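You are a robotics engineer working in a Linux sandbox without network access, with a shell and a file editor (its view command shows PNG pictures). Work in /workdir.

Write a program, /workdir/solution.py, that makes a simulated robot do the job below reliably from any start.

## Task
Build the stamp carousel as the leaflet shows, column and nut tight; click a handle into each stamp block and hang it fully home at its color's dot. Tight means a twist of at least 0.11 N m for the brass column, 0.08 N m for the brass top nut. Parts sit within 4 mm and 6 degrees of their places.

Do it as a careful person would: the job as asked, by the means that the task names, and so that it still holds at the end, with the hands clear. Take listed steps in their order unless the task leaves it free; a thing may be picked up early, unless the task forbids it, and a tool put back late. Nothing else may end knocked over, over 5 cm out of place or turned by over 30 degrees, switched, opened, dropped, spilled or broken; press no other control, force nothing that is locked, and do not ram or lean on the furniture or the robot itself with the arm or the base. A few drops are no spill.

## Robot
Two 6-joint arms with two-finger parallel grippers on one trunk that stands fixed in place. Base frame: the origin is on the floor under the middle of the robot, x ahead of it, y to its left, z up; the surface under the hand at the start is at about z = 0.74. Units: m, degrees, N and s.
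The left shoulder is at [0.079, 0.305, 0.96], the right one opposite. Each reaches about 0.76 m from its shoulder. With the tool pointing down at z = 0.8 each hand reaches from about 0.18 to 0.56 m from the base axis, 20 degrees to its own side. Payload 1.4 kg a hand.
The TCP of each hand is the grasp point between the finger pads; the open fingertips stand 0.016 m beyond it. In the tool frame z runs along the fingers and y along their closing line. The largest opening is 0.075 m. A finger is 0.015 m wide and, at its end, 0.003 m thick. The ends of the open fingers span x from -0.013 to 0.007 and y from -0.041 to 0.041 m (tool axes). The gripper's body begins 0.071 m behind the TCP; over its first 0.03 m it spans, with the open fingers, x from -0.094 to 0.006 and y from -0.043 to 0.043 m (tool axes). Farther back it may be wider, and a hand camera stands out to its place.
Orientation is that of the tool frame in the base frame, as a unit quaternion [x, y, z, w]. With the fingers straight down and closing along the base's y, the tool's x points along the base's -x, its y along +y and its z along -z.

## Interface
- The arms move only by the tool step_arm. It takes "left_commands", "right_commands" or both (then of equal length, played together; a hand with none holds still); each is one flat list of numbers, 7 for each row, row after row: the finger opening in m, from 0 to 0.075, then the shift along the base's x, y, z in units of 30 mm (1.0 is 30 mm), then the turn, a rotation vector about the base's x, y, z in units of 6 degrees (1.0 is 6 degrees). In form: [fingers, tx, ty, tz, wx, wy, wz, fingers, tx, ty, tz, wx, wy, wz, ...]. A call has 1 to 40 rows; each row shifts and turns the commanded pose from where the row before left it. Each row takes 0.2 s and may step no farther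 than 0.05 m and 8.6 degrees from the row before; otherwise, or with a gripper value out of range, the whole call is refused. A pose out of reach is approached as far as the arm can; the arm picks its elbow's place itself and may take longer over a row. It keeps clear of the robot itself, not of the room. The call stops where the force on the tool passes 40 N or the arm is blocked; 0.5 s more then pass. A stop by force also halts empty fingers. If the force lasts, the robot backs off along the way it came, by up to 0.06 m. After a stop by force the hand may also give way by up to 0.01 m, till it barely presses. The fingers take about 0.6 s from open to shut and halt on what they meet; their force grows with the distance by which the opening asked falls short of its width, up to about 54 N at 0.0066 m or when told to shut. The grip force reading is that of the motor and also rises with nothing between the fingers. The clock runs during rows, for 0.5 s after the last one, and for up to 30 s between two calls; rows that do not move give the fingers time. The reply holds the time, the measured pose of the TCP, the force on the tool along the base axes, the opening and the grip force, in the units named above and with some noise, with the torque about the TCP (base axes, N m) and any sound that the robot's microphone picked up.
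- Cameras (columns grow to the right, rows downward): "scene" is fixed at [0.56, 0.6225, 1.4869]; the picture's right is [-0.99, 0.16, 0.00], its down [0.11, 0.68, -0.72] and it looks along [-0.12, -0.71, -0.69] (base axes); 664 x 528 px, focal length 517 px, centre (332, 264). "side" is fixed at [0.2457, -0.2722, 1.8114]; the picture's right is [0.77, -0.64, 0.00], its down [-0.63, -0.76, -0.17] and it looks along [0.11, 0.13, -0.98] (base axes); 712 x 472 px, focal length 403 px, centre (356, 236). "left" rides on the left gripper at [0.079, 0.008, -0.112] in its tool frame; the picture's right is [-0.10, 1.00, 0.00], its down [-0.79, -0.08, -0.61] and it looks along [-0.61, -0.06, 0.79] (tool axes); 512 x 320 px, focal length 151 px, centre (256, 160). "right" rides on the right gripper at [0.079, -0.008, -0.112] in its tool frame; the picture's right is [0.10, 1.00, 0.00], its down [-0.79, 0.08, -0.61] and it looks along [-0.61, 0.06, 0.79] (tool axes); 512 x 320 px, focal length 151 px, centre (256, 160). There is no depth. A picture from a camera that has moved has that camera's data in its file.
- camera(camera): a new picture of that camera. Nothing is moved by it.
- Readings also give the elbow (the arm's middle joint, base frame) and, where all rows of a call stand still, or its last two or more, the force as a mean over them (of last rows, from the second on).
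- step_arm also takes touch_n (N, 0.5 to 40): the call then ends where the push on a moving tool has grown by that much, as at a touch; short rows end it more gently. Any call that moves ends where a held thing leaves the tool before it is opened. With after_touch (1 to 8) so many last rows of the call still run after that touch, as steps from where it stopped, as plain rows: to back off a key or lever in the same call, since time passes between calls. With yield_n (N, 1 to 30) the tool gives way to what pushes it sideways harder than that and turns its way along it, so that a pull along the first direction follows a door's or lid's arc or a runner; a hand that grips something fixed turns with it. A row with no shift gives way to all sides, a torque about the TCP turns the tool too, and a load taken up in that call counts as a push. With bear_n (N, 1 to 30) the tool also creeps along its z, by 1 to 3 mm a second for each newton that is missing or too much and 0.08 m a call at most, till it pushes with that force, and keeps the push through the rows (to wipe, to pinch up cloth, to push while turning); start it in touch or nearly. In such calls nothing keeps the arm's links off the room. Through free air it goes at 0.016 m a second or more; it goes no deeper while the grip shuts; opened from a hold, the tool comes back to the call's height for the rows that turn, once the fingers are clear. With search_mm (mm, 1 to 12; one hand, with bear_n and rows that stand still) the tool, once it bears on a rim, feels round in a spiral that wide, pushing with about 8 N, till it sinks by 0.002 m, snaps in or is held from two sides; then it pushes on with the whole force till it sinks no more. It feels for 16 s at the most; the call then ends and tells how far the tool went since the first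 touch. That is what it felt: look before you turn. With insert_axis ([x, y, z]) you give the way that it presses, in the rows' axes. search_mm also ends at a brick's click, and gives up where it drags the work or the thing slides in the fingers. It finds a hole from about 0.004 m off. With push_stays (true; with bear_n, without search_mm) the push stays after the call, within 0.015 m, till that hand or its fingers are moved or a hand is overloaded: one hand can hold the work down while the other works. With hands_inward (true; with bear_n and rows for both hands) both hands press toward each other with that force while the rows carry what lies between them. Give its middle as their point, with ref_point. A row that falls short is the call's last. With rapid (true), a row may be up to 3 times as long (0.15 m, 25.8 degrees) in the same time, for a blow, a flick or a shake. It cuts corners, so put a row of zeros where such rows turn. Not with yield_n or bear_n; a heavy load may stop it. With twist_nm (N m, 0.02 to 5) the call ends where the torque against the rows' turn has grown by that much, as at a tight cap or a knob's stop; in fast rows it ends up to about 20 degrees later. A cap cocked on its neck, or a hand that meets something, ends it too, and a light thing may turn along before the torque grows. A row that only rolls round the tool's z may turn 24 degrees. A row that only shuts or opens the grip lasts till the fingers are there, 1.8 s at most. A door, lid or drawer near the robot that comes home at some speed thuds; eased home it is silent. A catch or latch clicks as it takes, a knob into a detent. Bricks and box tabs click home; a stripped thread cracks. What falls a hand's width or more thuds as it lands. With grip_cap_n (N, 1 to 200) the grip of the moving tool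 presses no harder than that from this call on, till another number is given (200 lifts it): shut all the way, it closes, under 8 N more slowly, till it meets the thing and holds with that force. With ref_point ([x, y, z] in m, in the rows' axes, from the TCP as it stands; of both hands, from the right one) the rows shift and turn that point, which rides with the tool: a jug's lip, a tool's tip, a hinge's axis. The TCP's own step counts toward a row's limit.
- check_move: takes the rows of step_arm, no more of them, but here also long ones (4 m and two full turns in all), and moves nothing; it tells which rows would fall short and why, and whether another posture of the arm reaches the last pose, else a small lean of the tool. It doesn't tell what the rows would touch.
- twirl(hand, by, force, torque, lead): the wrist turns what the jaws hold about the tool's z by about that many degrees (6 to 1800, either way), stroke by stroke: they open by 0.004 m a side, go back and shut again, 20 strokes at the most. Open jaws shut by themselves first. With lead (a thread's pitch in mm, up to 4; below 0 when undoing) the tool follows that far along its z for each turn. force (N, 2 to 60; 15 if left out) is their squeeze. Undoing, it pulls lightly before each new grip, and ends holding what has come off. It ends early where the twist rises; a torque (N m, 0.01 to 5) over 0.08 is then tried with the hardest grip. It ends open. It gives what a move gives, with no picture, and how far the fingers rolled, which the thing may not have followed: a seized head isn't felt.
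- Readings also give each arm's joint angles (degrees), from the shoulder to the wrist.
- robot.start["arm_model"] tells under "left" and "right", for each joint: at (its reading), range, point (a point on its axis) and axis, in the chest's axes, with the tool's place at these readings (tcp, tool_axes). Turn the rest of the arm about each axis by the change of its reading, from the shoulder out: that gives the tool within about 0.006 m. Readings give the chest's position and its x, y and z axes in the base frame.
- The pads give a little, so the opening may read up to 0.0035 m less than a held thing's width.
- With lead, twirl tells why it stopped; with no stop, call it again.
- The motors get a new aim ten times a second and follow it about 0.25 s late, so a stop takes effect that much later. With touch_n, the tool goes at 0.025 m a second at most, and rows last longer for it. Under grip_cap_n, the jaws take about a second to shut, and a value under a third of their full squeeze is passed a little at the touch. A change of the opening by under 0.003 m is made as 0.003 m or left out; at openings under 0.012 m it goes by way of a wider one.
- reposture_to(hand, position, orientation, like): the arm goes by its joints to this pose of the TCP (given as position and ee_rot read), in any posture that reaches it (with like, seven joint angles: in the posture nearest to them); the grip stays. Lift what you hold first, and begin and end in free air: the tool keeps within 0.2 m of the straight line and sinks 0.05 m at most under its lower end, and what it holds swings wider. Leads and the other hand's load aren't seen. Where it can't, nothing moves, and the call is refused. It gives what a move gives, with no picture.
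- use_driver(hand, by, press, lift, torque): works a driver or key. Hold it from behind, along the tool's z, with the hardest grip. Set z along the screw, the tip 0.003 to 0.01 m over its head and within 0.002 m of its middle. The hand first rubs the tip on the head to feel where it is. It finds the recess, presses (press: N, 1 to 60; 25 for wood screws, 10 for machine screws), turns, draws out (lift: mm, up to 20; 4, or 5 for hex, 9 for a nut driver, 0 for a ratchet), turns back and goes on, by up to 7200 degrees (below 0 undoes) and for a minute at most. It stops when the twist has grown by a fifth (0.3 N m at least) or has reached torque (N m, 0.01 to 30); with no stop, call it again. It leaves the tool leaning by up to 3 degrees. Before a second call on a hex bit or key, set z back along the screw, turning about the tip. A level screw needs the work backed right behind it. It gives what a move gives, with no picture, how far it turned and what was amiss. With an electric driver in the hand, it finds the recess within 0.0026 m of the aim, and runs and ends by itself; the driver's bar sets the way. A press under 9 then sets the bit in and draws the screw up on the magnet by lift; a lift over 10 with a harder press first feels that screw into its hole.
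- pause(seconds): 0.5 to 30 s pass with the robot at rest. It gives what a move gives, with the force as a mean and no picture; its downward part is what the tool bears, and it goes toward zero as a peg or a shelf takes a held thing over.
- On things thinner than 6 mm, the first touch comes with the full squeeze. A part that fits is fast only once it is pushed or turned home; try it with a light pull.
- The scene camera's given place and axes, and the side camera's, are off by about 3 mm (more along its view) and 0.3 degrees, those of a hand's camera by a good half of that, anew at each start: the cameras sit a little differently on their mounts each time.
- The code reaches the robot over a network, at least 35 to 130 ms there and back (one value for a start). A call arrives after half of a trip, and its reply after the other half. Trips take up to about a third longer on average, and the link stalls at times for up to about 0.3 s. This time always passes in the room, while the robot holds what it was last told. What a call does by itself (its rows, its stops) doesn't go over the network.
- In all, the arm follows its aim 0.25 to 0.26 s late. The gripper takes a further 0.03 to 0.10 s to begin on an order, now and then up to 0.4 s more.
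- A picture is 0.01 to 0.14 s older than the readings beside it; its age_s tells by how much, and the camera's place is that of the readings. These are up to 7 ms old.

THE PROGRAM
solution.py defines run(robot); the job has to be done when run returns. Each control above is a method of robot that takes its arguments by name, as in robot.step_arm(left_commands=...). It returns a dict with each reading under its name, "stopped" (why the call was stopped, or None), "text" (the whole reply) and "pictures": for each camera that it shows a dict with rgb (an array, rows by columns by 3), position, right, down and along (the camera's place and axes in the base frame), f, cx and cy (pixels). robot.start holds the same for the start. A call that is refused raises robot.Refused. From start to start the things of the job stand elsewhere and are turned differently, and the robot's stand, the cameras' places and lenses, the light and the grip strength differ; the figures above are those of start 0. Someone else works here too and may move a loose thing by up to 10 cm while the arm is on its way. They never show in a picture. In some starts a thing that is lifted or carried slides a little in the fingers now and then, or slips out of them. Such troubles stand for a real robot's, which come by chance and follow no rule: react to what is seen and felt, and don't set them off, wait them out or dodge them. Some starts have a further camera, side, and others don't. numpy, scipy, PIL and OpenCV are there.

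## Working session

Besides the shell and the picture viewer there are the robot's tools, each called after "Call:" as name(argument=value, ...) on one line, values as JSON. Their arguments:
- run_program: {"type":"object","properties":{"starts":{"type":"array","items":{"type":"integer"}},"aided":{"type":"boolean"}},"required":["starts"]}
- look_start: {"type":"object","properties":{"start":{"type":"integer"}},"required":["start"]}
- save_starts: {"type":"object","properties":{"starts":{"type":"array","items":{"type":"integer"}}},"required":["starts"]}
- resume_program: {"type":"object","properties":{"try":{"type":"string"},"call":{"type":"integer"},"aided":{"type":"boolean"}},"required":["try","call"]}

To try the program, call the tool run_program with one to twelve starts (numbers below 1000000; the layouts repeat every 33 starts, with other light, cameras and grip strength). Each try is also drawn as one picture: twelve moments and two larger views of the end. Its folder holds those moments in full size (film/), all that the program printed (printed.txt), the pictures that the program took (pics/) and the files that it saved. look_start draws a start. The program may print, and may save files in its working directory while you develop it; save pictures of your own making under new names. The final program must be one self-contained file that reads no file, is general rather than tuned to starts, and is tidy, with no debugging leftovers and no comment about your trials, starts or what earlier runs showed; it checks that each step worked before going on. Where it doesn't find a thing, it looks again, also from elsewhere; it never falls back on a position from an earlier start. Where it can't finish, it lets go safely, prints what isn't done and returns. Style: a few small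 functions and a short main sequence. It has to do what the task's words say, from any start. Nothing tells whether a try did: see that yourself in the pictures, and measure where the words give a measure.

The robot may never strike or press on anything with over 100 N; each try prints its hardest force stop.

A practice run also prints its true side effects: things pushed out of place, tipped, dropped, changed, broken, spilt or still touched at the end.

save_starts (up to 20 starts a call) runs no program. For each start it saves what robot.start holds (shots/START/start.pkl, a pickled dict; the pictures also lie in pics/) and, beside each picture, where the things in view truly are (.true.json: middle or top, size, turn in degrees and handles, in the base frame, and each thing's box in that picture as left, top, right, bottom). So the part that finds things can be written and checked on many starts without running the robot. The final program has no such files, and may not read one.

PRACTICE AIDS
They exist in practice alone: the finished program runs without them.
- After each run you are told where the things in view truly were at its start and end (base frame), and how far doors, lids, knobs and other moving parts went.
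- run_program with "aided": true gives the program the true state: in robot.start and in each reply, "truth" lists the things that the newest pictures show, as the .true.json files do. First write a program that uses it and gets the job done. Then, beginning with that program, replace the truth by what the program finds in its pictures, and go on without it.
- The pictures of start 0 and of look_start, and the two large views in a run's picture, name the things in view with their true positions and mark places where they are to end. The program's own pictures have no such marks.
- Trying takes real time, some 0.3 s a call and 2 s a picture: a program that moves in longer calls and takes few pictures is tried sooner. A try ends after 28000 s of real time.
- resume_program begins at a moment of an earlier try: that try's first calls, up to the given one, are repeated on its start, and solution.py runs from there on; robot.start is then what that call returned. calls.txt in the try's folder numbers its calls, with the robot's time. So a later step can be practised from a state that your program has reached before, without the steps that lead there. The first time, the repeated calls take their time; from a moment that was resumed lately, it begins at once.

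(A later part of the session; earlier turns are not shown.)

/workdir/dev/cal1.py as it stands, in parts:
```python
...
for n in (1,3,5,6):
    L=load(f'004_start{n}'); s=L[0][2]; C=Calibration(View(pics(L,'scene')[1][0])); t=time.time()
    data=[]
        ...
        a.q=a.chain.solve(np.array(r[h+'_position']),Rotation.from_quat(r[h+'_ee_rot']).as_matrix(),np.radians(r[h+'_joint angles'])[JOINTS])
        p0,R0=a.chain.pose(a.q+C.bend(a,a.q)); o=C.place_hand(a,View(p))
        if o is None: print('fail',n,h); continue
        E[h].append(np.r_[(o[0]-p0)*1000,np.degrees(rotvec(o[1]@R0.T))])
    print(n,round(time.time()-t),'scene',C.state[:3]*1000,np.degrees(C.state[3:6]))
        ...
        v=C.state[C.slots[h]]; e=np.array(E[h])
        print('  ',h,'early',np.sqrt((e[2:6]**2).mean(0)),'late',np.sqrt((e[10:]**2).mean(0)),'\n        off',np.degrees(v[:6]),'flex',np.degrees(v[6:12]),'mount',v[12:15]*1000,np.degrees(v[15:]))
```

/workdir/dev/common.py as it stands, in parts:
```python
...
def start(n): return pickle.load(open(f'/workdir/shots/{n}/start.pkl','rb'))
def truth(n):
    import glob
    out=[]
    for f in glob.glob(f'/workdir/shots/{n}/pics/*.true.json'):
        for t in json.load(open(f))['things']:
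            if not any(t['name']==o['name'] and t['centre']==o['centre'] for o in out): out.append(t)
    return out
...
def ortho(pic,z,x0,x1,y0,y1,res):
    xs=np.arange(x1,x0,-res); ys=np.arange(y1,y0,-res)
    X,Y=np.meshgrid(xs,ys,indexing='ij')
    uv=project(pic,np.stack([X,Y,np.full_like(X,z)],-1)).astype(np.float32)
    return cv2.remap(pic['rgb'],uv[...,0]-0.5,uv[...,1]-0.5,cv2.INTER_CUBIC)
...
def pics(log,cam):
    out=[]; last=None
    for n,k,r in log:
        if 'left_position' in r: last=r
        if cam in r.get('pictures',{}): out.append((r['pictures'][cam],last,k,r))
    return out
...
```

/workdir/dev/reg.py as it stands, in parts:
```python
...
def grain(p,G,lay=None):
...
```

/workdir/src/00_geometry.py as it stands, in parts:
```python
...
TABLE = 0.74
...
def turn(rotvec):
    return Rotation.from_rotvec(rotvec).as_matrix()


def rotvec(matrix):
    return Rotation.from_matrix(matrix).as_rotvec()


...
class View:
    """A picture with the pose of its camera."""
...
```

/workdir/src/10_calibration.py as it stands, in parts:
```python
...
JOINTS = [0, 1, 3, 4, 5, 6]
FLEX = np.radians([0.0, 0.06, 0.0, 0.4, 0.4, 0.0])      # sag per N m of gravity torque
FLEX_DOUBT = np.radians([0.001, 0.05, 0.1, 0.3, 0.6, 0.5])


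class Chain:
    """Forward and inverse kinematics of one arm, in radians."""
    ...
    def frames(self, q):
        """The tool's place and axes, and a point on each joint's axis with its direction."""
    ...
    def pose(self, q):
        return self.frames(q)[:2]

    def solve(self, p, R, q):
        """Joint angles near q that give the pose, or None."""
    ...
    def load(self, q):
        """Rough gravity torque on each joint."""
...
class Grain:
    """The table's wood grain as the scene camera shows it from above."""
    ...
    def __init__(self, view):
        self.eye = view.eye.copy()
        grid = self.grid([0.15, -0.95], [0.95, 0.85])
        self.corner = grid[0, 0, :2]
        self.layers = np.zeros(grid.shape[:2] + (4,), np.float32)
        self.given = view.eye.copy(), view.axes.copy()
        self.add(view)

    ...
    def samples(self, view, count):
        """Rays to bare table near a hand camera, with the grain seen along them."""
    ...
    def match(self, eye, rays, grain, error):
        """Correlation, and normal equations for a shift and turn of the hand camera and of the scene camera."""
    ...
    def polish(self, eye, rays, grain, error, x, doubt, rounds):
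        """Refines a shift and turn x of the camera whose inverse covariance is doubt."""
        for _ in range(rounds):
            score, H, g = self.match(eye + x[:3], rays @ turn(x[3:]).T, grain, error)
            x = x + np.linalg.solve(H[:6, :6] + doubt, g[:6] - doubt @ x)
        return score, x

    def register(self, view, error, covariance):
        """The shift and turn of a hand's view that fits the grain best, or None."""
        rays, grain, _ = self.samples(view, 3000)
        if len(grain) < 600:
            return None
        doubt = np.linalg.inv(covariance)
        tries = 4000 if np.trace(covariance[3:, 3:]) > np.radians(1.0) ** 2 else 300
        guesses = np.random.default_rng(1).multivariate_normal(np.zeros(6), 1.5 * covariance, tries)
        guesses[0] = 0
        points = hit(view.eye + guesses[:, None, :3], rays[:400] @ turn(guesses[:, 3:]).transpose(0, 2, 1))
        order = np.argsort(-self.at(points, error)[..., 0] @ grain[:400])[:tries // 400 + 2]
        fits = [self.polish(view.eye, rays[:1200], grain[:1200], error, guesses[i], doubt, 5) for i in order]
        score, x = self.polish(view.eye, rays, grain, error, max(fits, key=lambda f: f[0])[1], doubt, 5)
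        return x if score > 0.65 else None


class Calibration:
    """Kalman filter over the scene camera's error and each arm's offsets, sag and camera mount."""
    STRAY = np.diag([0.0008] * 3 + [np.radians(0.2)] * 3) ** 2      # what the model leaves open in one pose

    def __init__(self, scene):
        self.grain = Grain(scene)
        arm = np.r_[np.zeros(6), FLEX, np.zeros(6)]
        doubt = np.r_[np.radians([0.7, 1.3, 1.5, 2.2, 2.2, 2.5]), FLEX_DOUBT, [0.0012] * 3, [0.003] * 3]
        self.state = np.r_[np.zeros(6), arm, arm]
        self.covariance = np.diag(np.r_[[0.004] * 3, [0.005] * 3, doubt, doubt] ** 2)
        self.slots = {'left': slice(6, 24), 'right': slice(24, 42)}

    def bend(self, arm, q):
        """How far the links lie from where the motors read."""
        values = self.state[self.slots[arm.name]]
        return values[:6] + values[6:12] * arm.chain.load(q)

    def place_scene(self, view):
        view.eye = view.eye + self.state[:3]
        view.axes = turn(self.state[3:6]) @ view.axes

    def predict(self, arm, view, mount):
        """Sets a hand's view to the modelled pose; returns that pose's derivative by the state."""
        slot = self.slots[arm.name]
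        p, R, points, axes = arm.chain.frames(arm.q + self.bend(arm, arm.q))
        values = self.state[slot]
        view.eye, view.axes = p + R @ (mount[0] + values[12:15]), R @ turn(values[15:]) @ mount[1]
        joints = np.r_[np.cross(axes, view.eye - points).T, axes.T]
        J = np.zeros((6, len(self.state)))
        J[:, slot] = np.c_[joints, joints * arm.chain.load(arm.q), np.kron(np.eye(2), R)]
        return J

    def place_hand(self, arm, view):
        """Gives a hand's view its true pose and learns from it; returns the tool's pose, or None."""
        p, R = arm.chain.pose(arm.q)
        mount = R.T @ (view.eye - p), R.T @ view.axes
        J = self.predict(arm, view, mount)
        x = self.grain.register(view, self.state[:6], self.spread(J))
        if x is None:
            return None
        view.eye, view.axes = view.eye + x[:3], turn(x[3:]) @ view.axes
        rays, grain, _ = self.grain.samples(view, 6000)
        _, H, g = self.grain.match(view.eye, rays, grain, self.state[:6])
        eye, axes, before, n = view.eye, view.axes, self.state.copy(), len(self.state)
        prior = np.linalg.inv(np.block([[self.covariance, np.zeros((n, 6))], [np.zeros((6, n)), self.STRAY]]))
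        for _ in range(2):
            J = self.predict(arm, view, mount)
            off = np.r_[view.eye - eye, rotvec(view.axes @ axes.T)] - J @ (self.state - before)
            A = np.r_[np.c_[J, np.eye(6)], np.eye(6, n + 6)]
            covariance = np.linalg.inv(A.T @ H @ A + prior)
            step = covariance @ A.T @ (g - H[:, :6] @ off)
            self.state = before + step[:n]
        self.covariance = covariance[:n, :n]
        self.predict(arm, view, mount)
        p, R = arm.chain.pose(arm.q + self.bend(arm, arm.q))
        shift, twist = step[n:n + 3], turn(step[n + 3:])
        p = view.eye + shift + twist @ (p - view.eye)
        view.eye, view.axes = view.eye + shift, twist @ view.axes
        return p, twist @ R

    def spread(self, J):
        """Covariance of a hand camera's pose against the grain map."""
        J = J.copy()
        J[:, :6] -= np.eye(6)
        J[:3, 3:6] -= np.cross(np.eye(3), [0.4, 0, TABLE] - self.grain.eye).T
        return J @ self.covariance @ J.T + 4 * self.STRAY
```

View /workdir/tmp/a.png

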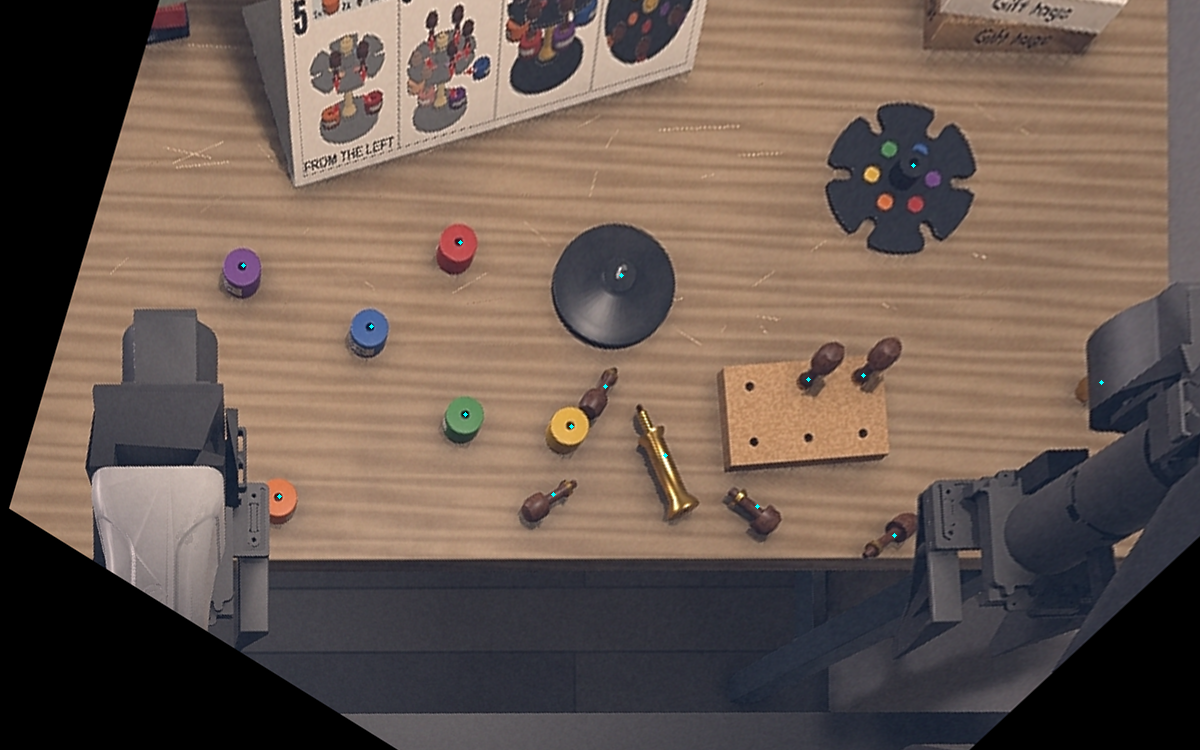

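```bash
cd /workdir/dev; cat > cal3.py <<'E'
import os,sys,time; os.environ['OMP_NUM_THREADS']='1'; os.environ['OPENBLAS_NUM_THREADS']='1'
from common import *
exec(open('../src/00_geometry.py').read()+open('../src/10_calibration.py').read())
cv2.setNumThreads(1)
np.set_printoptions(precision=2,suppress=True,linewidth=190)
out=pickle.load(open('../tmp/reg.pkl','rb'))
for n,h in ((6,'left'),(6,'right'),(1,'left')):
    L=load(f'004_start{n}'); G=Grain(View(pics(L,'scene')[1][0]))
    for (p,r,_,_),o in list(zip(pics(L,h),out[n,h]))[1:12]:
        v=View(p); x=o['x']; e=p['position']+x[:3]+turn(x[3:])@(o['tcp']-p['position'])-o['tcp']; v.eye=v.eye+x[:3]; v.axes=turn(x[3:])@v.axes
        rays,g,cnt=G.samples(v,3000); res={}
        for dx in np.arange(-0.03,0.031,0.005):
            s,y=G.polish(v.eye,rays,g,np.zeros(6),np.r_[dx,0,0,0,0,0],np.diag(1/np.array([.02]*3+[.1]*3)**2),8); k=int(round(y[0]*500))*2; res[k]=max(res.get(k,0),round(float(s),2))
        print(n,h,cnt,e*1000,np.degrees(x[3:]),{k:s for k,s in sorted(res.items()) if s>0.4})
E
python3 cal3.py
```

```text
6 left 3240 [ 15.1  -13.33  -2.01] [-2.6  -0.84 -1.82] {-10: 0.92, -8: 0.92, 18: 0.8, 20: 0.84}
6 left 21582 [-2.8  -5.71 -0.48] [-0.86 -3.17  0.14] {-22: 0.51, -14: 0.55, 0: 0.95, 16: 0.53, 18: 0.57, 20: 0.56}
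6 left 28111 [-2.39 -1.12  0.79] [ 0.24 -3.46 -0.35] {-20: 0.54, -18: 0.57, 0: 0.97, 18: 0.55}
6 left 25967 [-3.24 -3.3  -1.51] [-0.8  -3.38  0.1 ] {-18: 0.6, -16: 0.62, 0: 0.95, 20: 0.54, 22: 0.56}
6 left 19846 [-2.88 -5.65 -1.79] [-0.85 -3.52 -0.22] {-24: 0.45, -22: 0.53, -18: 0.5, 0: 0.95, 18: 0.51, 20: 0.55, 22: 0.49}
6 left 28426 [-1.96 -1.9   2.14] [-0.17 -3.47 -0.25] {-20: 0.42, -18: 0.47, 0: 0.96, 18: 0.44, 20: 0.46}
6 left 12415 [ -7.58 -10.02  -0.91] [-1.31 -3.78 -0.22] {-14: 0.43, 2: 0.92, 18: 0.43}
6 left 16815 [-4.56 -5.75 -0.49] [-1.56 -2.96 -0.35] {0: 0.92, 16: 0.44}
6 left 17247 [-5.35 -2.28  5.94] [-0.76 -3.32 -0.31] {-26: 0.69, -24: 0.68, 0: 0.98, 22: 0.75, 24: 0.76}
6 left 21390 [-3.49 -6.73 -2.36] [-1.24 -3.47 -0.07] {-20: 0.57, -18: 0.54, 0: 0.94, 18: 0.51, 20: 0.54}
6 left 20821 [-2.53  2.47  1.16] [ 0.93 -3.41 -0.33] {-22: 0.63, -18: 0.63, -16: 0.62, 0: 0.97, 18: 0.69, 20: 0.69}
6 right 1568 [-4.18 -1.    2.2 ] [-0.87  2.51  1.04] {-24: 0.81, -22: 0.82, 4: 0.98, 46: 0.82, 48: 0.85, 50: 0.85}
6 right 17759 [ 1.11  3.3  -2.48] [0.26 3.29 1.31] {0: 0.93}
6 right 21278 [ 0.21 -4.83 -3.2 ] [-2.16  3.13  0.98] {-20: 0.41, 0: 0.94}
6 right 22956 [ 2.38 -7.33 -2.43] [-2.59  2.51  0.99] {-22: 0.48, -20: 0.46, 0: 0.94, 22: 0.43}
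6 right 17680 [  4.99 -11.    -1.75] [-3.41  1.83  0.97] {-16: 0.44, 0: 0.91}
6 right 21794 [ 1.74  3.49 -1.78] [0.43 3.25 1.17] {-20: 0.44, -18: 0.43, 0: 0.94, 20: 0.41, 22: 0.42}
6 right 19739 [ 3.16  6.65 -7.47] [1.88 3.14 1.39] {0: 0.97}
6 right 21412 [-0.18 -0.75 -8.02] [-1.36  3.52  0.68] {0: 0.96}
6 right 14950 [ 2.47 -9.34 -2.02] [-2.2   2.73  0.98] {-18: 0.46, 0: 0.95}
6 right 22465 [ 1.76 -3.45 -0.71] [-1.88  2.72  1.33] {0: 0.96}
6 right 18276 [ 0.7  -0.75 -1.34] [-0.76  3.35  1.11] {0: 0.95}
1 left 11009 [-4.28 24.15 -8.27] [ 2.73 -1.67 -2.08] {-8: 0.52, -6: 0.52, -4: 0.49, 0: 0.88, 22: 0.47, 24: 0.52}
1 left 30487 [-0.91  1.27  1.73] [ 3.01 -0.93 -1.78] {-22: 0.46, -18: 0.47, -16: 0.53, 0: 0.95, 18: 0.46, 20: 0.48, 24: 0.43}
1 left 32942 [-1.32  0.53  0.52] [ 2.37  0.67 -2.06] {-22: 0.45, -20: 0.46, -18: 0.42, 0: 0.93, 20: 0.48}
1 left 35232 [ 0.1  -1.15  3.51] [ 2.86 -0.1  -1.77] {-18: 0.53, -16: 0.55, -14: 0.53, 0: 0.93, 16: 0.44, 18: 0.46, 24: 0.43}
1 left 34174 [ 0.26 -0.81 -0.51] [ 3.19 -0.91 -1.84] {-22: 0.59, -20: 0.59, 0: 0.93, 20: 0.54, 22: 0.56}
1 left 34008 [-2.58 -1.73  3.85] [ 2.64  0.08 -2.04] {-22: 0.51, -20: 0.51, 0: 0.93, 18: 0.46, 20: 0.47, 22: 0.46}
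1 left 24620 [-0.62  3.71  0.93] [ 3.04 -1.95 -1.89] {0: 0.91}
1 left 29269 [-2.58  0.47  0.63] [ 3.09 -1.65 -2.06] {0: 0.9}
1 left 23512 [-2.85 -0.13  4.39] [ 2.97  0.31 -1.06] {-22: 0.54, -16: 0.58, 0: 0.92, 16: 0.58, 18: 0.56}
1 left 30501 [0.42 1.63 0.26] [ 3.09 -1.43 -1.86] {-18: 0.61, -16: 0.61, 0: 0.95, 18: 0.58}
1 left 25272 [0.18 2.27 0.43] [ 3.02 -1.59 -1.81] {-24: 0.46, 0: 0.94}
```

```bash
cd /workdir/dev; cat > cal4.py <<'E'
import os,sys,time; os.environ['OMP_NUM_THREADS']='1'; os.environ['OPENBLAS_NUM_THREADS']='1'
from common import *
from scipy.optimize import least_squares
exec(open('../src/00_geometry.py').read()+open('../src/10_calibration.py').read())
cv2.setNumThreads(1)
np.set_printoptions(precision=2,suppress=True,linewidth=190)
out=pickle.load(open('../tmp/reg.pkl','rb'))
for n in (6,1,3,5):
  s=start(n)
  for h in ('left','right'):
    ch=Chain(s['arm_model'][h],np.array(s['chest position'])); O=[o for o in out[n,h][2:] if o['c']>0.8]
    for o in O: o['qq']=ch.solve(o['tcp'],o['R'],np.radians(o['q'])); o['tau']=ch.load(o['qq']); o['W']=np.linalg.cholesky(np.linalg.inv(np.linalg.inv(o['H']+np.diag([1e3]*3+[1e2]*3))+np.diag([0.0005,0.002,0.0005]+[0.002]*3)**2)).T
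    for name,sb in (('rigid',0.004),('freebase',0.05)):
      sig=np.r_[[0.05]*6,FLEX_DOUBT,[0.0015]*3,[0.003]*3,[sb]*3,[0.003]*3]
      def res(t,raw=False):
        t=t*sig; r=[]
        for o in O:
            p,R=ch.pose(o['qq']+t[:6]+(FLEX+t[6:12])*o['tau']); p0,R0=ch.pose(o['qq']); c=o['p']['position']
            cam=p+R@(R0.T@(c-p0)+t[12:15]); Rr=R@turn(t[15:18])@R0.T
            cam=cam+t[18:21]+np.cross(t[21:24],cam-[0.4,0,0.74]); Rr=turn(t[21:24])@Rr
            e=np.r_[cam-c-o['x'][:3],rotvec(Rr@turn(o['x'][3:]).T)]
            r.append(e if raw else o['W']@e)
        return np.array(r) if raw else np.r_[np.ravel(r),t/sig]
      f=least_squares(res,np.zeros(24)); t=f.x*sig; e=res(f.x,True)
      print(n,h,name,'chi',round(2*f.cost),'rms',e.std(0)[:3]*1000,np.degrees(e.std(0)[3:]),'off',np.degrees(t[:6]),'flex',np.degrees(FLEX+t[6:12])[1:],'base',t[18:21]*1000)
E
python3 cal4.py
```

```text
6 left rigid chi 98 rms [1.07 1.12 0.8 ] [0.19 0.22 0.17] off [-0.01 -0.67  0.27 -2.99  0.29 -0.27] flex [ 0.06 -0.03  0.33  1.1  -0.04] base [-11.64  -0.22   1.62]
6 left freebase chi 88 rms [1.06 1.07 0.77] [0.19 0.21 0.17] off [-0.14 -0.45  0.17 -3.09  0.3  -0.29] flex [ 0.05 -0.02  0.32  1.11 -0.03] base [-12.82  -0.87   2.35]
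6 right rigid chi 131 rms [0.41 1.25 0.56] [0.17 0.1  0.17] off [ 0.23  0.24  0.73  3.34  0.94 -0.73] flex [ 0.03 -0.09  0.49  0.87  0.24] base [17.9   0.97  1.6 ]
6 right freebase chi 109 rms [0.44 1.29 0.57] [0.16 0.1  0.17] off [ 0.42  0.11  0.9   3.29  0.94 -0.7 ] flex [ 0.04 -0.09  0.49  0.93  0.24] base [19.39  0.03  1.9 ]
1 left rigid chi 127 rms [0.45 1.23 0.62] [0.18 0.14 0.16] off [ 0.78  0.34  0.54  0.27  2.34 -1.03] flex [ 0.04  0.01  0.48  1.11 -0.01] base [ 5.45 -1.66  6.45]
1 left freebase chi 122 rms [0.45 1.25 0.6 ] [0.17 0.13 0.16] off [ 0.84  0.45  0.65  0.04  2.34 -1.  ] flex [ 0.03  0.03  0.46  1.14 -0.02] base [ 5.94 -1.41  8.15]
1 right rigid chi 77 rms [0.38 1.16 0.43] [0.11 0.08 0.14] off [ 0.31 -0.64  0.75 -1.35  1.62  0.69] flex [ 0.05 -0.07  0.43  0.87  0.2 ] base [-5.22  2.91  1.52]
1 right freebase chi 74 rms [0.38 1.15 0.42] [0.11 0.08 0.14] off [ 0.22 -0.58  0.72 -1.38  1.62  0.68] flex [ 0.05 -0.06  0.42  0.87  0.2 ] base [-5.8   3.47  1.81]
3 left rigid chi 96 rms [0.49 1.81 0.39] [0.12 0.12 0.14] off [ 0.38 -0.56  0.56 -1.05  1.25 -0.79] flex [ 0.06 -0.03  0.4   1.17 -0.1 ] base [ 0.27 -5.86  1.74]
3 left freebase chi 94 rms [0.49 1.82 0.38] [0.11 0.11 0.14] off [ 0.31 -0.52  0.56 -1.1   1.26 -0.79] flex [ 0.06 -0.02  0.4   1.18 -0.1 ] base [-0.03 -6.34  2.22]
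3 right rigid chi 108 rms [0.45 1.11 0.67] [0.15 0.08 0.14] off [ 0.38 -0.15  0.98  0.29  1.43 -1.63] flex [ 0.05 -0.09  0.56  0.83  0.19] base [ 6.73 -0.22  3.92]
3 right freebase chi 103 rms [0.46 1.13 0.67] [0.14 0.08 0.14] off [ 0.46 -0.14  1.06  0.18  1.43 -1.62] flex [ 0.05 -0.08  0.56  0.88  0.2 ] base [ 7.33 -0.61  4.77]
5 left rigid chi 150 rms [0.61 1.8  0.66] [0.11 0.1  0.16] off [ 0.8  -0.71  0.46  1.41  3.15 -3.64] flex [0.05 0.02 0.39 1.22 0.02] base [14.05  3.33 -1.38]
5 left freebase chi 136 rms [0.64 1.72 0.69] [0.1  0.1  0.16] off [ 1.   -0.86  0.64  1.4   3.14 -3.62] flex [0.06 0.01 0.4  1.22 0.02] base [15.5   4.42 -1.46]
5 right rigid chi 138 rms [0.68 1.38 0.62] [0.1  0.09 0.14] off [ 0.24 -0.58  0.67  0.17  0.49  3.59] flex [ 0.07 -0.07  0.48  0.92  0.26] base [ 9.12 12.27  0.12]
5 right freebase chi 123 rms [0.69 1.32 0.64] [0.1  0.1  0.14] off [ 0.19 -0.66  0.75  0.16  0.5   3.58] flex [ 0.07 -0.07  0.48  0.94  0.26] base [ 9.19 12.81  0.22]
```

```bash
cd /workdir; python3 - <<'E'
s=open('src/10_calibration.py').read()
s=s.replace('''FLEX = np.radians([0.0, 0.06, 0.0, 0.4, 0.4, 0.0])      # sag per N m of gravity torque
FLEX_DOUBT = np.radians([0.001, 0.05, 0.1, 0.3, 0.6, 0.5])
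''','''OFFSET = np.radians([[0.4, -0.4, 0.6, 0.0, 1.0, 0.0], [0.5, 0.7, 0.7, 2.2, 2.0, 2.5]])      # mean and doubt
FLEX = np.radians([[0.0, 0.05, -0.04, 0.45, 1.0, 0.1], [0.001, 0.02, 0.05, 0.1, 0.2, 0.2]])     # per N m
WORKING = np.radians([15.0, 30.0, 95.0, 55.0, 90.0, 0.0])
''')
a=s.index("class Calibration")
s=s[:a]+'''class Calibration:
    """Kalman filter over the scene camera's error and each arm's offsets, sag, camera mount and base."""
    STRAY = np.diag([0.0006] * 3 + [np.radians(0.15)] * 3) ** 2      # what the model leaves open in one pose
    SLOTS = {'left': slice(6, 27), 'right': slice(27, 48)}

    def __init__(self, chains):
        self.grain = None
        self.state = np.zeros(48)
        self.covariance = np.diag(np.r_[[0.004] * 3, [0.005] * 3, np.zeros(42)] ** 2)
        for name, slot in self.SLOTS.items():
            p, _, points, axes = chains[name].frames(WORKING)
            tied = np.eye(21)
            tied[18:, :6] = -np.cross(axes, p - points).T       # the offsets hardly move the fingertips
            doubt = np.r_[OFFSET[1], FLEX[1], [0.0012] * 3, [0.003] * 3, [0.004] * 3]
            self.state[slot] = tied @ np.r_[OFFSET[0], FLEX[0], np.zeros(9)]
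            self.covariance[slot, slot] = tied @ np.diag(doubt ** 2) @ tied.T

    def bend(self, arm, q):
        """How far the links lie from where the motors read."""
        values = self.state[self.SLOTS[arm.name]]
        return values[:6] + values[6:12] * arm.chain.load(q)

    def base(self, arm):
        return self.state[self.SLOTS[arm.name]][18:]

    def pose(self, arm, q):
        p, R = arm.chain.pose(q + self.bend(arm, q))
        return p + self.base(arm), R

    def place_scene(self, view):
        view.eye = view.eye + self.state[:3]
        view.axes = turn(self.state[3:6]) @ view.axes

    def predict(self, arm, view, mount):
        """Sets a hand's view to the modelled pose; returns that pose's derivative by the state."""
        slot = self.SLOTS[arm.name]
        values = self.state[slot]
        p, R, points, axes = arm.chain.frames(arm.q + self.bend(arm, arm.q))
        eye = p + R @ (mount[0] + values[12:15])
        view.eye, view.axes = eye + values[18:], R @ turn(values[15:18]) @ mount[1]
        joints = np.r_[np.cross(axes, eye - points).T, axes.T]
        J = np.zeros((6, len(self.state)))
        J[:, slot] = np.c_[joints, joints * arm.chain.load(arm.q), np.kron(np.eye(2), R), np.eye(6, 3)]
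        return J

    def spread(self, J):
        """Covariance of a hand camera's pose against the grain map."""
        J = J.copy()
        J[:, :6] -= np.eye(6)
        J[:3, 3:6] -= np.cross(np.eye(3), [0.4, 0, TABLE] - self.grain.eye).T
        return J @ self.covariance @ J.T + 6 * self.STRAY

    def place_hand(self, arm, view):
        """Gives a hand's view its true pose and learns from it; returns what the model misses, or None."""
        p, R = arm.chain.pose(arm.q)
        mount = R.T @ (view.eye - p), R.T @ view.axes
        x = self.grain.register(view, self.state[:6], self.spread(self.predict(arm, view, mount)))
        if x is None:
            return None
        eye, axes = view.eye, view.axes = view.eye + x[:3], turn(x[3:]) @ view.axes
        _, H, g = self.grain.match(eye, *self.grain.samples(view, 6000)[:2], self.state[:6])
        before, n = self.state.copy(), len(self.state)
        prior = np.linalg.inv(np.block([[self.covariance, np.zeros((n, 6))], [np.zeros((6, n)), self.STRAY]]))
        for _ in range(2):
            J = self.predict(arm, view, mount)
            off = np.r_[view.eye - eye, rotvec(view.axes @ axes.T)] - J @ (self.state - before)
            A = np.r_[np.c_[J, np.eye(6)], np.eye(6, n + 6)]
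            covariance = np.linalg.inv(A.T @ H @ A + prior)
            step = covariance @ A.T @ (g - H[:, :6] @ off)
            self.state = before + step[:n]
        self.covariance = covariance[:n, :n]
        self.predict(arm, view, mount)
        shift = step[n:n + 3] + np.cross(step[n + 3:], self.pose(arm, arm.q)[0] - view.eye)
        view.eye, view.axes = view.eye + step[n:n + 3], turn(step[n + 3:]) @ view.axes
        return np.r_[shift, step[n + 3:]]

'''
s=s.replace('''        rays, grain, _ = self.samples(view, 3000)
        if len(grain) < 600:
            return None
        doubt = np.linalg.inv(covariance)
        tries = 4000 if np.trace(covariance[3:, 3:]) > np.radians(1.0) ** 2 else 300
''','''        rays, grain, cells = self.samples(view, 3000)
        lost = np.trace(covariance[3:, 3:]) > np.radians(1.0) ** 2
        if cells < (12000 if lost else 4000):
            return None
        doubt, tries = np.linalg.inv(covariance), 6000 if lost else 300
''').replace("return x if score > 0.65 else None","return x if score > 0.78 else None").replace("        self.given = view.eye.copy(), view.axes.copy()\n","")
open('src/10_calibration.py','w').write(s)
s=open('dev/cal1.py').read()
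s=s.replace("C=Calibration(View(pics(L,'scene')[1][0]))","C=Calibration({h:Chain(s['arm_model'][h],np.array(s['chest position'])) for h in ('left','right')}); C.grain=Grain(View(pics(L,'scene')[1][0]))").replace("a.chain.pose(a.q+C.bend(a,a.q))","C.pose(a,a.q)").replace("E[h].append(np.r_[(o[0]-p0)*1000,np.degrees(rotvec(o[1]@R0.T))])","p1,R1=C.pose(a,a.q); E[h].append(np.r_[(p1+o[:3]-p0)*1000,np.degrees(rotvec(turn(o[3:])@R1@R0.T))])").replace("C.slots","C.SLOTS").replace("np.degrees(v[15:])","v[18:]*1000").replace("'early'","'first',e[0],'early'")
open('dev/cal1.py','w').write(s)
E
cd dev; python3 cal1.py
```

```text
fail 1 right
fail 1 left
1 12 scene [1.82 1.86 3.22] [-0.18  0.24  0.21]
   left first [ 0.55 -1.16  3.13  1.82 -0.97 -1.32] early [0.42 0.65 0.82 0.26 0.05 0.09] late [0.38 0.39 0.42 0.19 0.12 0.12] 
        off [ 0.68 -0.63  0.99 -0.    2.7  -0.88] flex [ 0.    0.05 -0.01  0.45  1.08  0.09] mount [-0.26 -1.84 -0.6 ] [ 2.58 -5.3   3.86]
   right first [-1.9  -2.67  2.49 -0.86 -1.61 -0.67] early [0.42 0.53 0.32 0.07 0.08 0.14] late [0.37 0.23 0.24 0.07 0.07 0.13] 
        off [ 0.49 -0.55  0.73 -1.63  1.68  0.67] flex [ 0.    0.04 -0.05  0.43  0.95  0.11] mount [0.35 0.4  0.68] [-4.93 -1.56  2.4 ]
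fail 3 right
fail 3 left
3 10 scene [1.57 5.19 1.35] [-0.07  0.24 -0.  ]
   left first [ 0.01 -4.34  0.76 -0.34 -2.16 -0.71] early [0.41 0.54 0.7  0.19 0.07 0.11] late [0.49 0.31 0.33 0.1  0.11 0.1 ] 
        off [ 0.42 -0.64  0.79 -1.57  1.49 -0.73] flex [ 0.    0.05 -0.04  0.43  1.09  0.09] mount [-0.28  0.11 -0.08] [-4.47 -3.17  2.95]
   right first [ 1.85  1.2   5.76 -0.26 -0.02  1.65] early [1.05 1.29 0.68 0.29 0.12 0.12] late [0.53 0.44 0.61 0.17 0.08 0.14] 
        off [ 0.5  -0.79  1.32 -0.26  1.68 -1.63] flex [ 0.    0.06 -0.04  0.48  0.92  0.11] mount [ 1.68 -1.75 -2.59] [3.42 0.8  5.13]
fail 5 right
fail 5 left
5 15 scene [-0.07  3.15  2.89] [-0.43  0.29  0.19]
   left first [ 6.06  0.67  0.3   2.62 -0.32 -4.12] early [0.84 0.71 0.66 0.16 0.1  0.15] late [0.54 0.35 0.31 0.09 0.12 0.11] 
        off [ 0.96 -0.74  0.87  1.04  3.29 -3.6 ] flex [ 0.    0.05 -0.05  0.42  1.08  0.09] mount [-1.97 -0.02  1.35] [ 7.2  -7.57  0.17]
   right first [-0.35 -1.82  0.3   0.7  -0.79 -3.77] early [0.39 0.48 0.77 0.21 0.11 0.11] late [0.37 0.31 0.45 0.15 0.08 0.13] 
        off [ 0.31 -0.52  0.95 -0.63  0.7   3.57] flex [ 0.    0.05 -0.05  0.44  0.94  0.12] mount [ 1.06 -0.81 -0.06] [ 1.46 -5.98  2.86]
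fail 6 right
fail 6 left
6 14 scene [2.45 5.05 6.77] [-0.14  0.32  0.01]
   left first [-2.87 -3.66  1.55 -1.9  -3.    0.55] early [0.26 0.24 0.53 0.11 0.03 0.13] late [0.47 0.28 0.36 0.08 0.09 0.12] 
        off [-0.13 -0.72  0.52 -3.45  0.44 -0.24] flex [ 0.    0.06 -0.05  0.38  1.07  0.09] mount [1.13 0.09 1.  ] [-15.43   1.22   2.96]
   right first [ 0.76  3.91 -2.11  1.06  2.57  0.86] early [0.51 0.79 0.78 0.31 0.1  0.05] late [0.32 0.36 0.32 0.15 0.07 0.17] 
        off [ 0.51 -0.51  1.12  2.83  1.08 -0.68] flex [ 0.    0.04 -0.05  0.45  0.86  0.1 ] mount [0.15 0.25 0.66] [16.72  0.01  0.59]
```

```bash
cd /workdir/dev; python3 -c "
from common import *
np.set_printoptions(precision=2,suppress=True,linewidth=190)
rr=lambda c:np.hypot(c[0]-.06,c[1]+.3); rl=lambda c:np.hypot(c[0]-.06,c[1]-.3)
for n in range(33):
    T=truth(n); g=lambda k:[t for t in T if k in t['name']]
    p=start(n)['pictures']['side']; im=ortho(p,0.74,0.15,0.5,-0.9,0.8,0.002).astype(float); w=(im[...,0]>im[...,2]*1.15); 
    rows=np.where(w.mean(1)>0.2)[0]; cols=np.where(w[:60].mean(0)>0.5)[0]
    c=g('column')[0]; az=np.degrees(np.arctan2(c['centre'][1]+.3,c['centre'][0]-.06))
    print(n,'edge x %.2f y %.2f %.2f'%(0.5-rows.max()*.002,0.8-cols.min()*.002,0.8-cols.max()*.002),'foot %.2f/%.2f'%(rr(g('foot')[0]['centre']),rl(g('foot')[0]['centre'])),'wheel %.2f'%rr(g('wheel')[0]['centre']),'col %.2f/%.2f @%d'%(rr(c['centre']),rl(c['centre']),(c['yaw']-az+180)%360-180),'nut %.2f'%rr(g('nut')[0]['centre']),'hand max %.2f'%max(rr(t['centre']) for t in g('handle')),'blk',np.sort([min(rr(t['centre']),rl(t['centre'])) for t in g('block')])[-3:])
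"
```

```text
0 edge x 0.25 y 0.48 -0.74 foot 0.39/0.55 wheel 0.52 col 0.57/0.63 @-130 nut 0.38 hand max 0.37 blk [0.5  0.51 0.54]
1 edge x 0.25 y 0.48 -0.74 foot 0.44/0.56 wheel 0.54 col 0.44/0.71 @129 nut 0.29 hand max 0.41 blk [0.54 0.58 0.59]
2 edge x 0.31 y 0.63 -0.55 foot 0.47/0.38 wheel 0.58 col 0.68/0.60 @13 nut 0.52 hand max 0.57 blk [0.53 0.63 0.65]
3 edge x 0.30 y 0.43 -0.79 foot 0.41/0.62 wheel 0.62 col 0.63/0.81 @-140 nut 0.48 hand max 0.48 blk [0.62 0.62 0.63]
4 edge x 0.26 y 0.58 -0.64 foot 0.41/0.44 wheel 0.56 col 0.52/0.56 @-95 nut 0.47 hand max 0.39 blk [0.41 0.47 0.49]
5 edge x 0.31 y 0.55 -0.64 foot 0.58/0.59 wheel 0.54 col 0.54/0.69 @162 nut 0.49 hand max 0.43 blk [0.49 0.49 0.58]
6 edge x 0.35 y 0.53 -0.69 foot 0.59/0.70 wheel 0.68 col 0.41/0.60 @91 nut 0.55 hand max 0.49 blk [0.54 0.58 0.65]
7 edge x 0.33 y 0.34 -0.74 foot 0.48/0.72 wheel 0.60 col 0.46/0.58 @-27 nut 0.49 hand max 0.43 blk [0.51 0.53 0.54]Traceback (most recent call last):
  File "<string>", line 10, in <module>
    print(n,'edge x %.2f y %.2f %.2f'%(0.5-rows.max()*.002,0.8-cols.min()*.002,0.8-cols.max()*.002),'foot %.2f/%.2f'%(rr(g('foot')[0]['centre']),rl(g('foot')[0]['centre'])),'wheel %.2f'%rr(g('wheel')[0]['centre']),'col %.2f/%.2f @%d'%(rr(c['centre']),rl(c['centre']),(c['yaw']-az+180)%360-180),'nut %.2f'%rr(g('nut')[0]['centre']),'hand max %.2f'%max(rr(t['centre']) for t in g('handle')),'blk',np.sort([min(rr(t['centre']),rl(t['centre'])) for t in g('block')])[-3:])
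                                           ~~~~~~~~^^
    return umr_maximum(a, axis, None, out, keepdims, initial, where)
ValueError: zero-size array to reduction operation maximum which has no identity
```

```bash
cd /workdir/dev; python3 -c "
from common import *
np.set_printoptions(precision=2,suppress=True,linewidth=190)
rr=lambda c:np.hypot(c[0]-.06,c[1]+.3); rl=lambda c:np.hypot(c[0]-.06,c[1]-.3)
for n in range(8,33):
    T=truth(n); g=lambda k:[t for t in T if k in t['name']]
    p=start(n)['pictures']['side']; im=ortho(p,0.74,0.15,0.5,-0.9,0.8,0.002).astype(float); w=(im[...,0]>im[...,2]*1.05); 
    rows=np.r_[0,np.where(w.mean(1)>0.2)[0]]; cols=np.r_[np.where(w[:60].mean(0)>0.5)[0]] if w[:60].mean(0).max()>.5 else np.array([0])
    c=g('column')[0]; az=np.degrees(np.arctan2(c['centre'][1]+.3,c['centre'][0]-.06))
    print(n,'edge x %.2f y %.2f %.2f'%(0.5-rows.max()*.002,0.8-cols.min()*.002,0.8-cols.max()*.002),'foot %.2f/%.2f'%(rr(g('foot')[0]['centre']),rl(g('foot')[0]['centre'])),'wheel %.2f'%rr(g('wheel')[0]['centre']),'col %.2f/%.2f @%d'%(rr(c['centre']),rl(c['centre']),(c['yaw']-az+180)%360-180),'nut %.2f'%rr(g('nut')[0]['centre']),'hand max %.2f'%max(rr(t['centre']) for t in g('handle')),'blk',np.sort([min(rr(t['centre']),rl(t['centre'])) for t in g('block')])[-3:])
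"
```

```text
8 edge x 0.50 y -0.08 -0.40 foot 0.59/0.70 wheel 0.54 col 0.41/0.51 @-34 nut 0.48 hand max 0.43 blk [0.53 0.57 0.6 ]
9 edge x 0.25 y 0.58 -0.74 foot 0.55/0.72 wheel 0.56 col 0.33/0.51 @-61 nut 0.45 hand max 0.46 blk [0.47 0.49 0.58]
10 edge x 0.19 y 0.80 -0.39 foot 0.73/0.45 wheel 0.55 col 0.44/0.50 @8 nut 0.30 hand max 0.49 blk [0.42 0.49 0.5 ]
11 edge x 0.25 y 0.53 -0.35 foot 0.42/0.49 wheel 0.53 col 0.52/0.70 @-173 nut 0.35 hand max 0.42 blk [0.42 0.61 0.65]
12 edge x 0.30 y 0.46 -0.69 foot 0.61/0.70 wheel 0.58 col 0.45/0.46 @18 nut 0.57 hand max 0.49 blk [0.54 0.68 0.69]
13 edge x 0.25 y 0.63 -0.59 foot 0.54/0.57 wheel 0.64 col 0.42/0.46 @-157 nut 0.50 hand max 0.50 blk [0.43 0.47 0.52]
14 edge x 0.30 y 0.40 -0.79 foot 0.34/0.58 wheel 0.66 col 0.60/0.74 @143 nut 0.51 hand max 0.51 blk [0.5  0.52 0.54]
15 edge x 0.30 y 0.51 -0.69 foot 0.61/0.61 wheel 0.65 col 0.28/0.69 @155 nut 0.48 hand max 0.59 blk [0.48 0.54 0.64]
16 edge x 0.25 y 0.49 -0.73 foot 0.32/0.53 wheel 0.52 col 0.62/0.68 @-166 nut 0.56 hand max 0.45 blk [0.49 0.51 0.58]
17 edge x 0.25 y 0.37 -0.44 foot 0.54/0.48 wheel 0.53 col 0.62/0.63 @37 nut 0.50 hand max 0.42 blk [0.48 0.57 0.61]
18 edge x 0.20 y 0.38 -0.69 foot 0.43/0.53 wheel 0.49 col 0.51/0.61 @-157 nut 0.39 hand max 0.34 blk [0.37 0.45 0.5 ]
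19 edge x 0.41 y 0.34 -0.48 foot 0.47/0.63 wheel 0.54 col 0.52/0.81 @10 nut 0.47 hand max 0.40 blk [0.55 0.59 0.63]
20 edge x 0.27 y 0.63 -0.60 foot 0.47/0.37 wheel 0.56 col 0.53/0.92 @-126 nut 0.42 hand max 0.45 blk [0.45 0.51 0.51]
21 edge x 0.29 y 0.43 -0.79 foot 0.50/0.71 wheel 0.63 col 0.69/0.72 @-68 nut 0.49 hand max 0.45 blk [0.53 0.61 0.62]
22 edge x 0.25 y 0.45 -0.59 foot 0.50/0.62 wheel 0.59 col 0.64/0.67 @-91 nut 0.26 hand max 0.39 blk [0.5  0.5  0.52]
23 edge x 0.30 y 0.41 -0.66 foot 0.55/0.62 wheel 0.54 col 0.56/0.77 @-120 nut 0.36 hand max 0.48 blk [0.52 0.62 0.7 ]
24 edge x 0.25 y 0.53 -0.69 foot 0.39/0.51 wheel 0.52 col 0.55/0.62 @-47 nut 0.33 hand max 0.40 blk [0.49 0.54 0.57]
25 edge x 0.25 y 0.63 -0.59 foot 0.62/0.59 wheel 0.57 col 0.47/0.46 @108 nut 0.44 hand max 0.46 blk [0.44 0.49 0.52]
26 edge x 0.25 y 0.48 -0.73 foot 0.47/0.66 wheel 0.60 col 0.33/0.51 @19 nut 0.39 hand max 0.46 blk [0.49 0.53 0.61]
27 edge x 0.30 y 0.53 -0.69 foot 0.42/0.49 wheel 0.64 col 0.57/0.78 @-89 nut 0.62 hand max 0.52 blk [0.51 0.56 0.59]
28 edge x 0.25 y 0.43 -0.79 foot 0.54/0.66 wheel 0.55 col 0.46/0.96 @131 nut 0.33 hand max 0.41 blk [0.44 0.56 0.59]
29 edge x 0.35 y 0.53 -0.69 foot 0.51/0.57 wheel 0.70 col 0.60/0.75 @77 nut 0.54 hand max 0.53 blk [0.58 0.65 0.7 ]
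30 edge x 0.21 y 0.53 -0.69 foot 0.46/0.57 wheel 0.53 col 0.45/0.72 @2 nut 0.32 hand max 0.38 blk [0.48 0.51 0.52]
31 edge x 0.25 y 0.58 -0.64 foot 0.43/0.36 wheel 0.58 col 0.31/0.77 @73 nut 0.58 hand max 0.52 blk [0.47 0.48 0.49]
32 edge x 0.34 y 0.60 -0.90 foot 0.48/0.64 wheel 0.69 col 0.64/0.75 @86 nut 0.52 hand max 0.52 blk [0.57 0.61 0.65]
```

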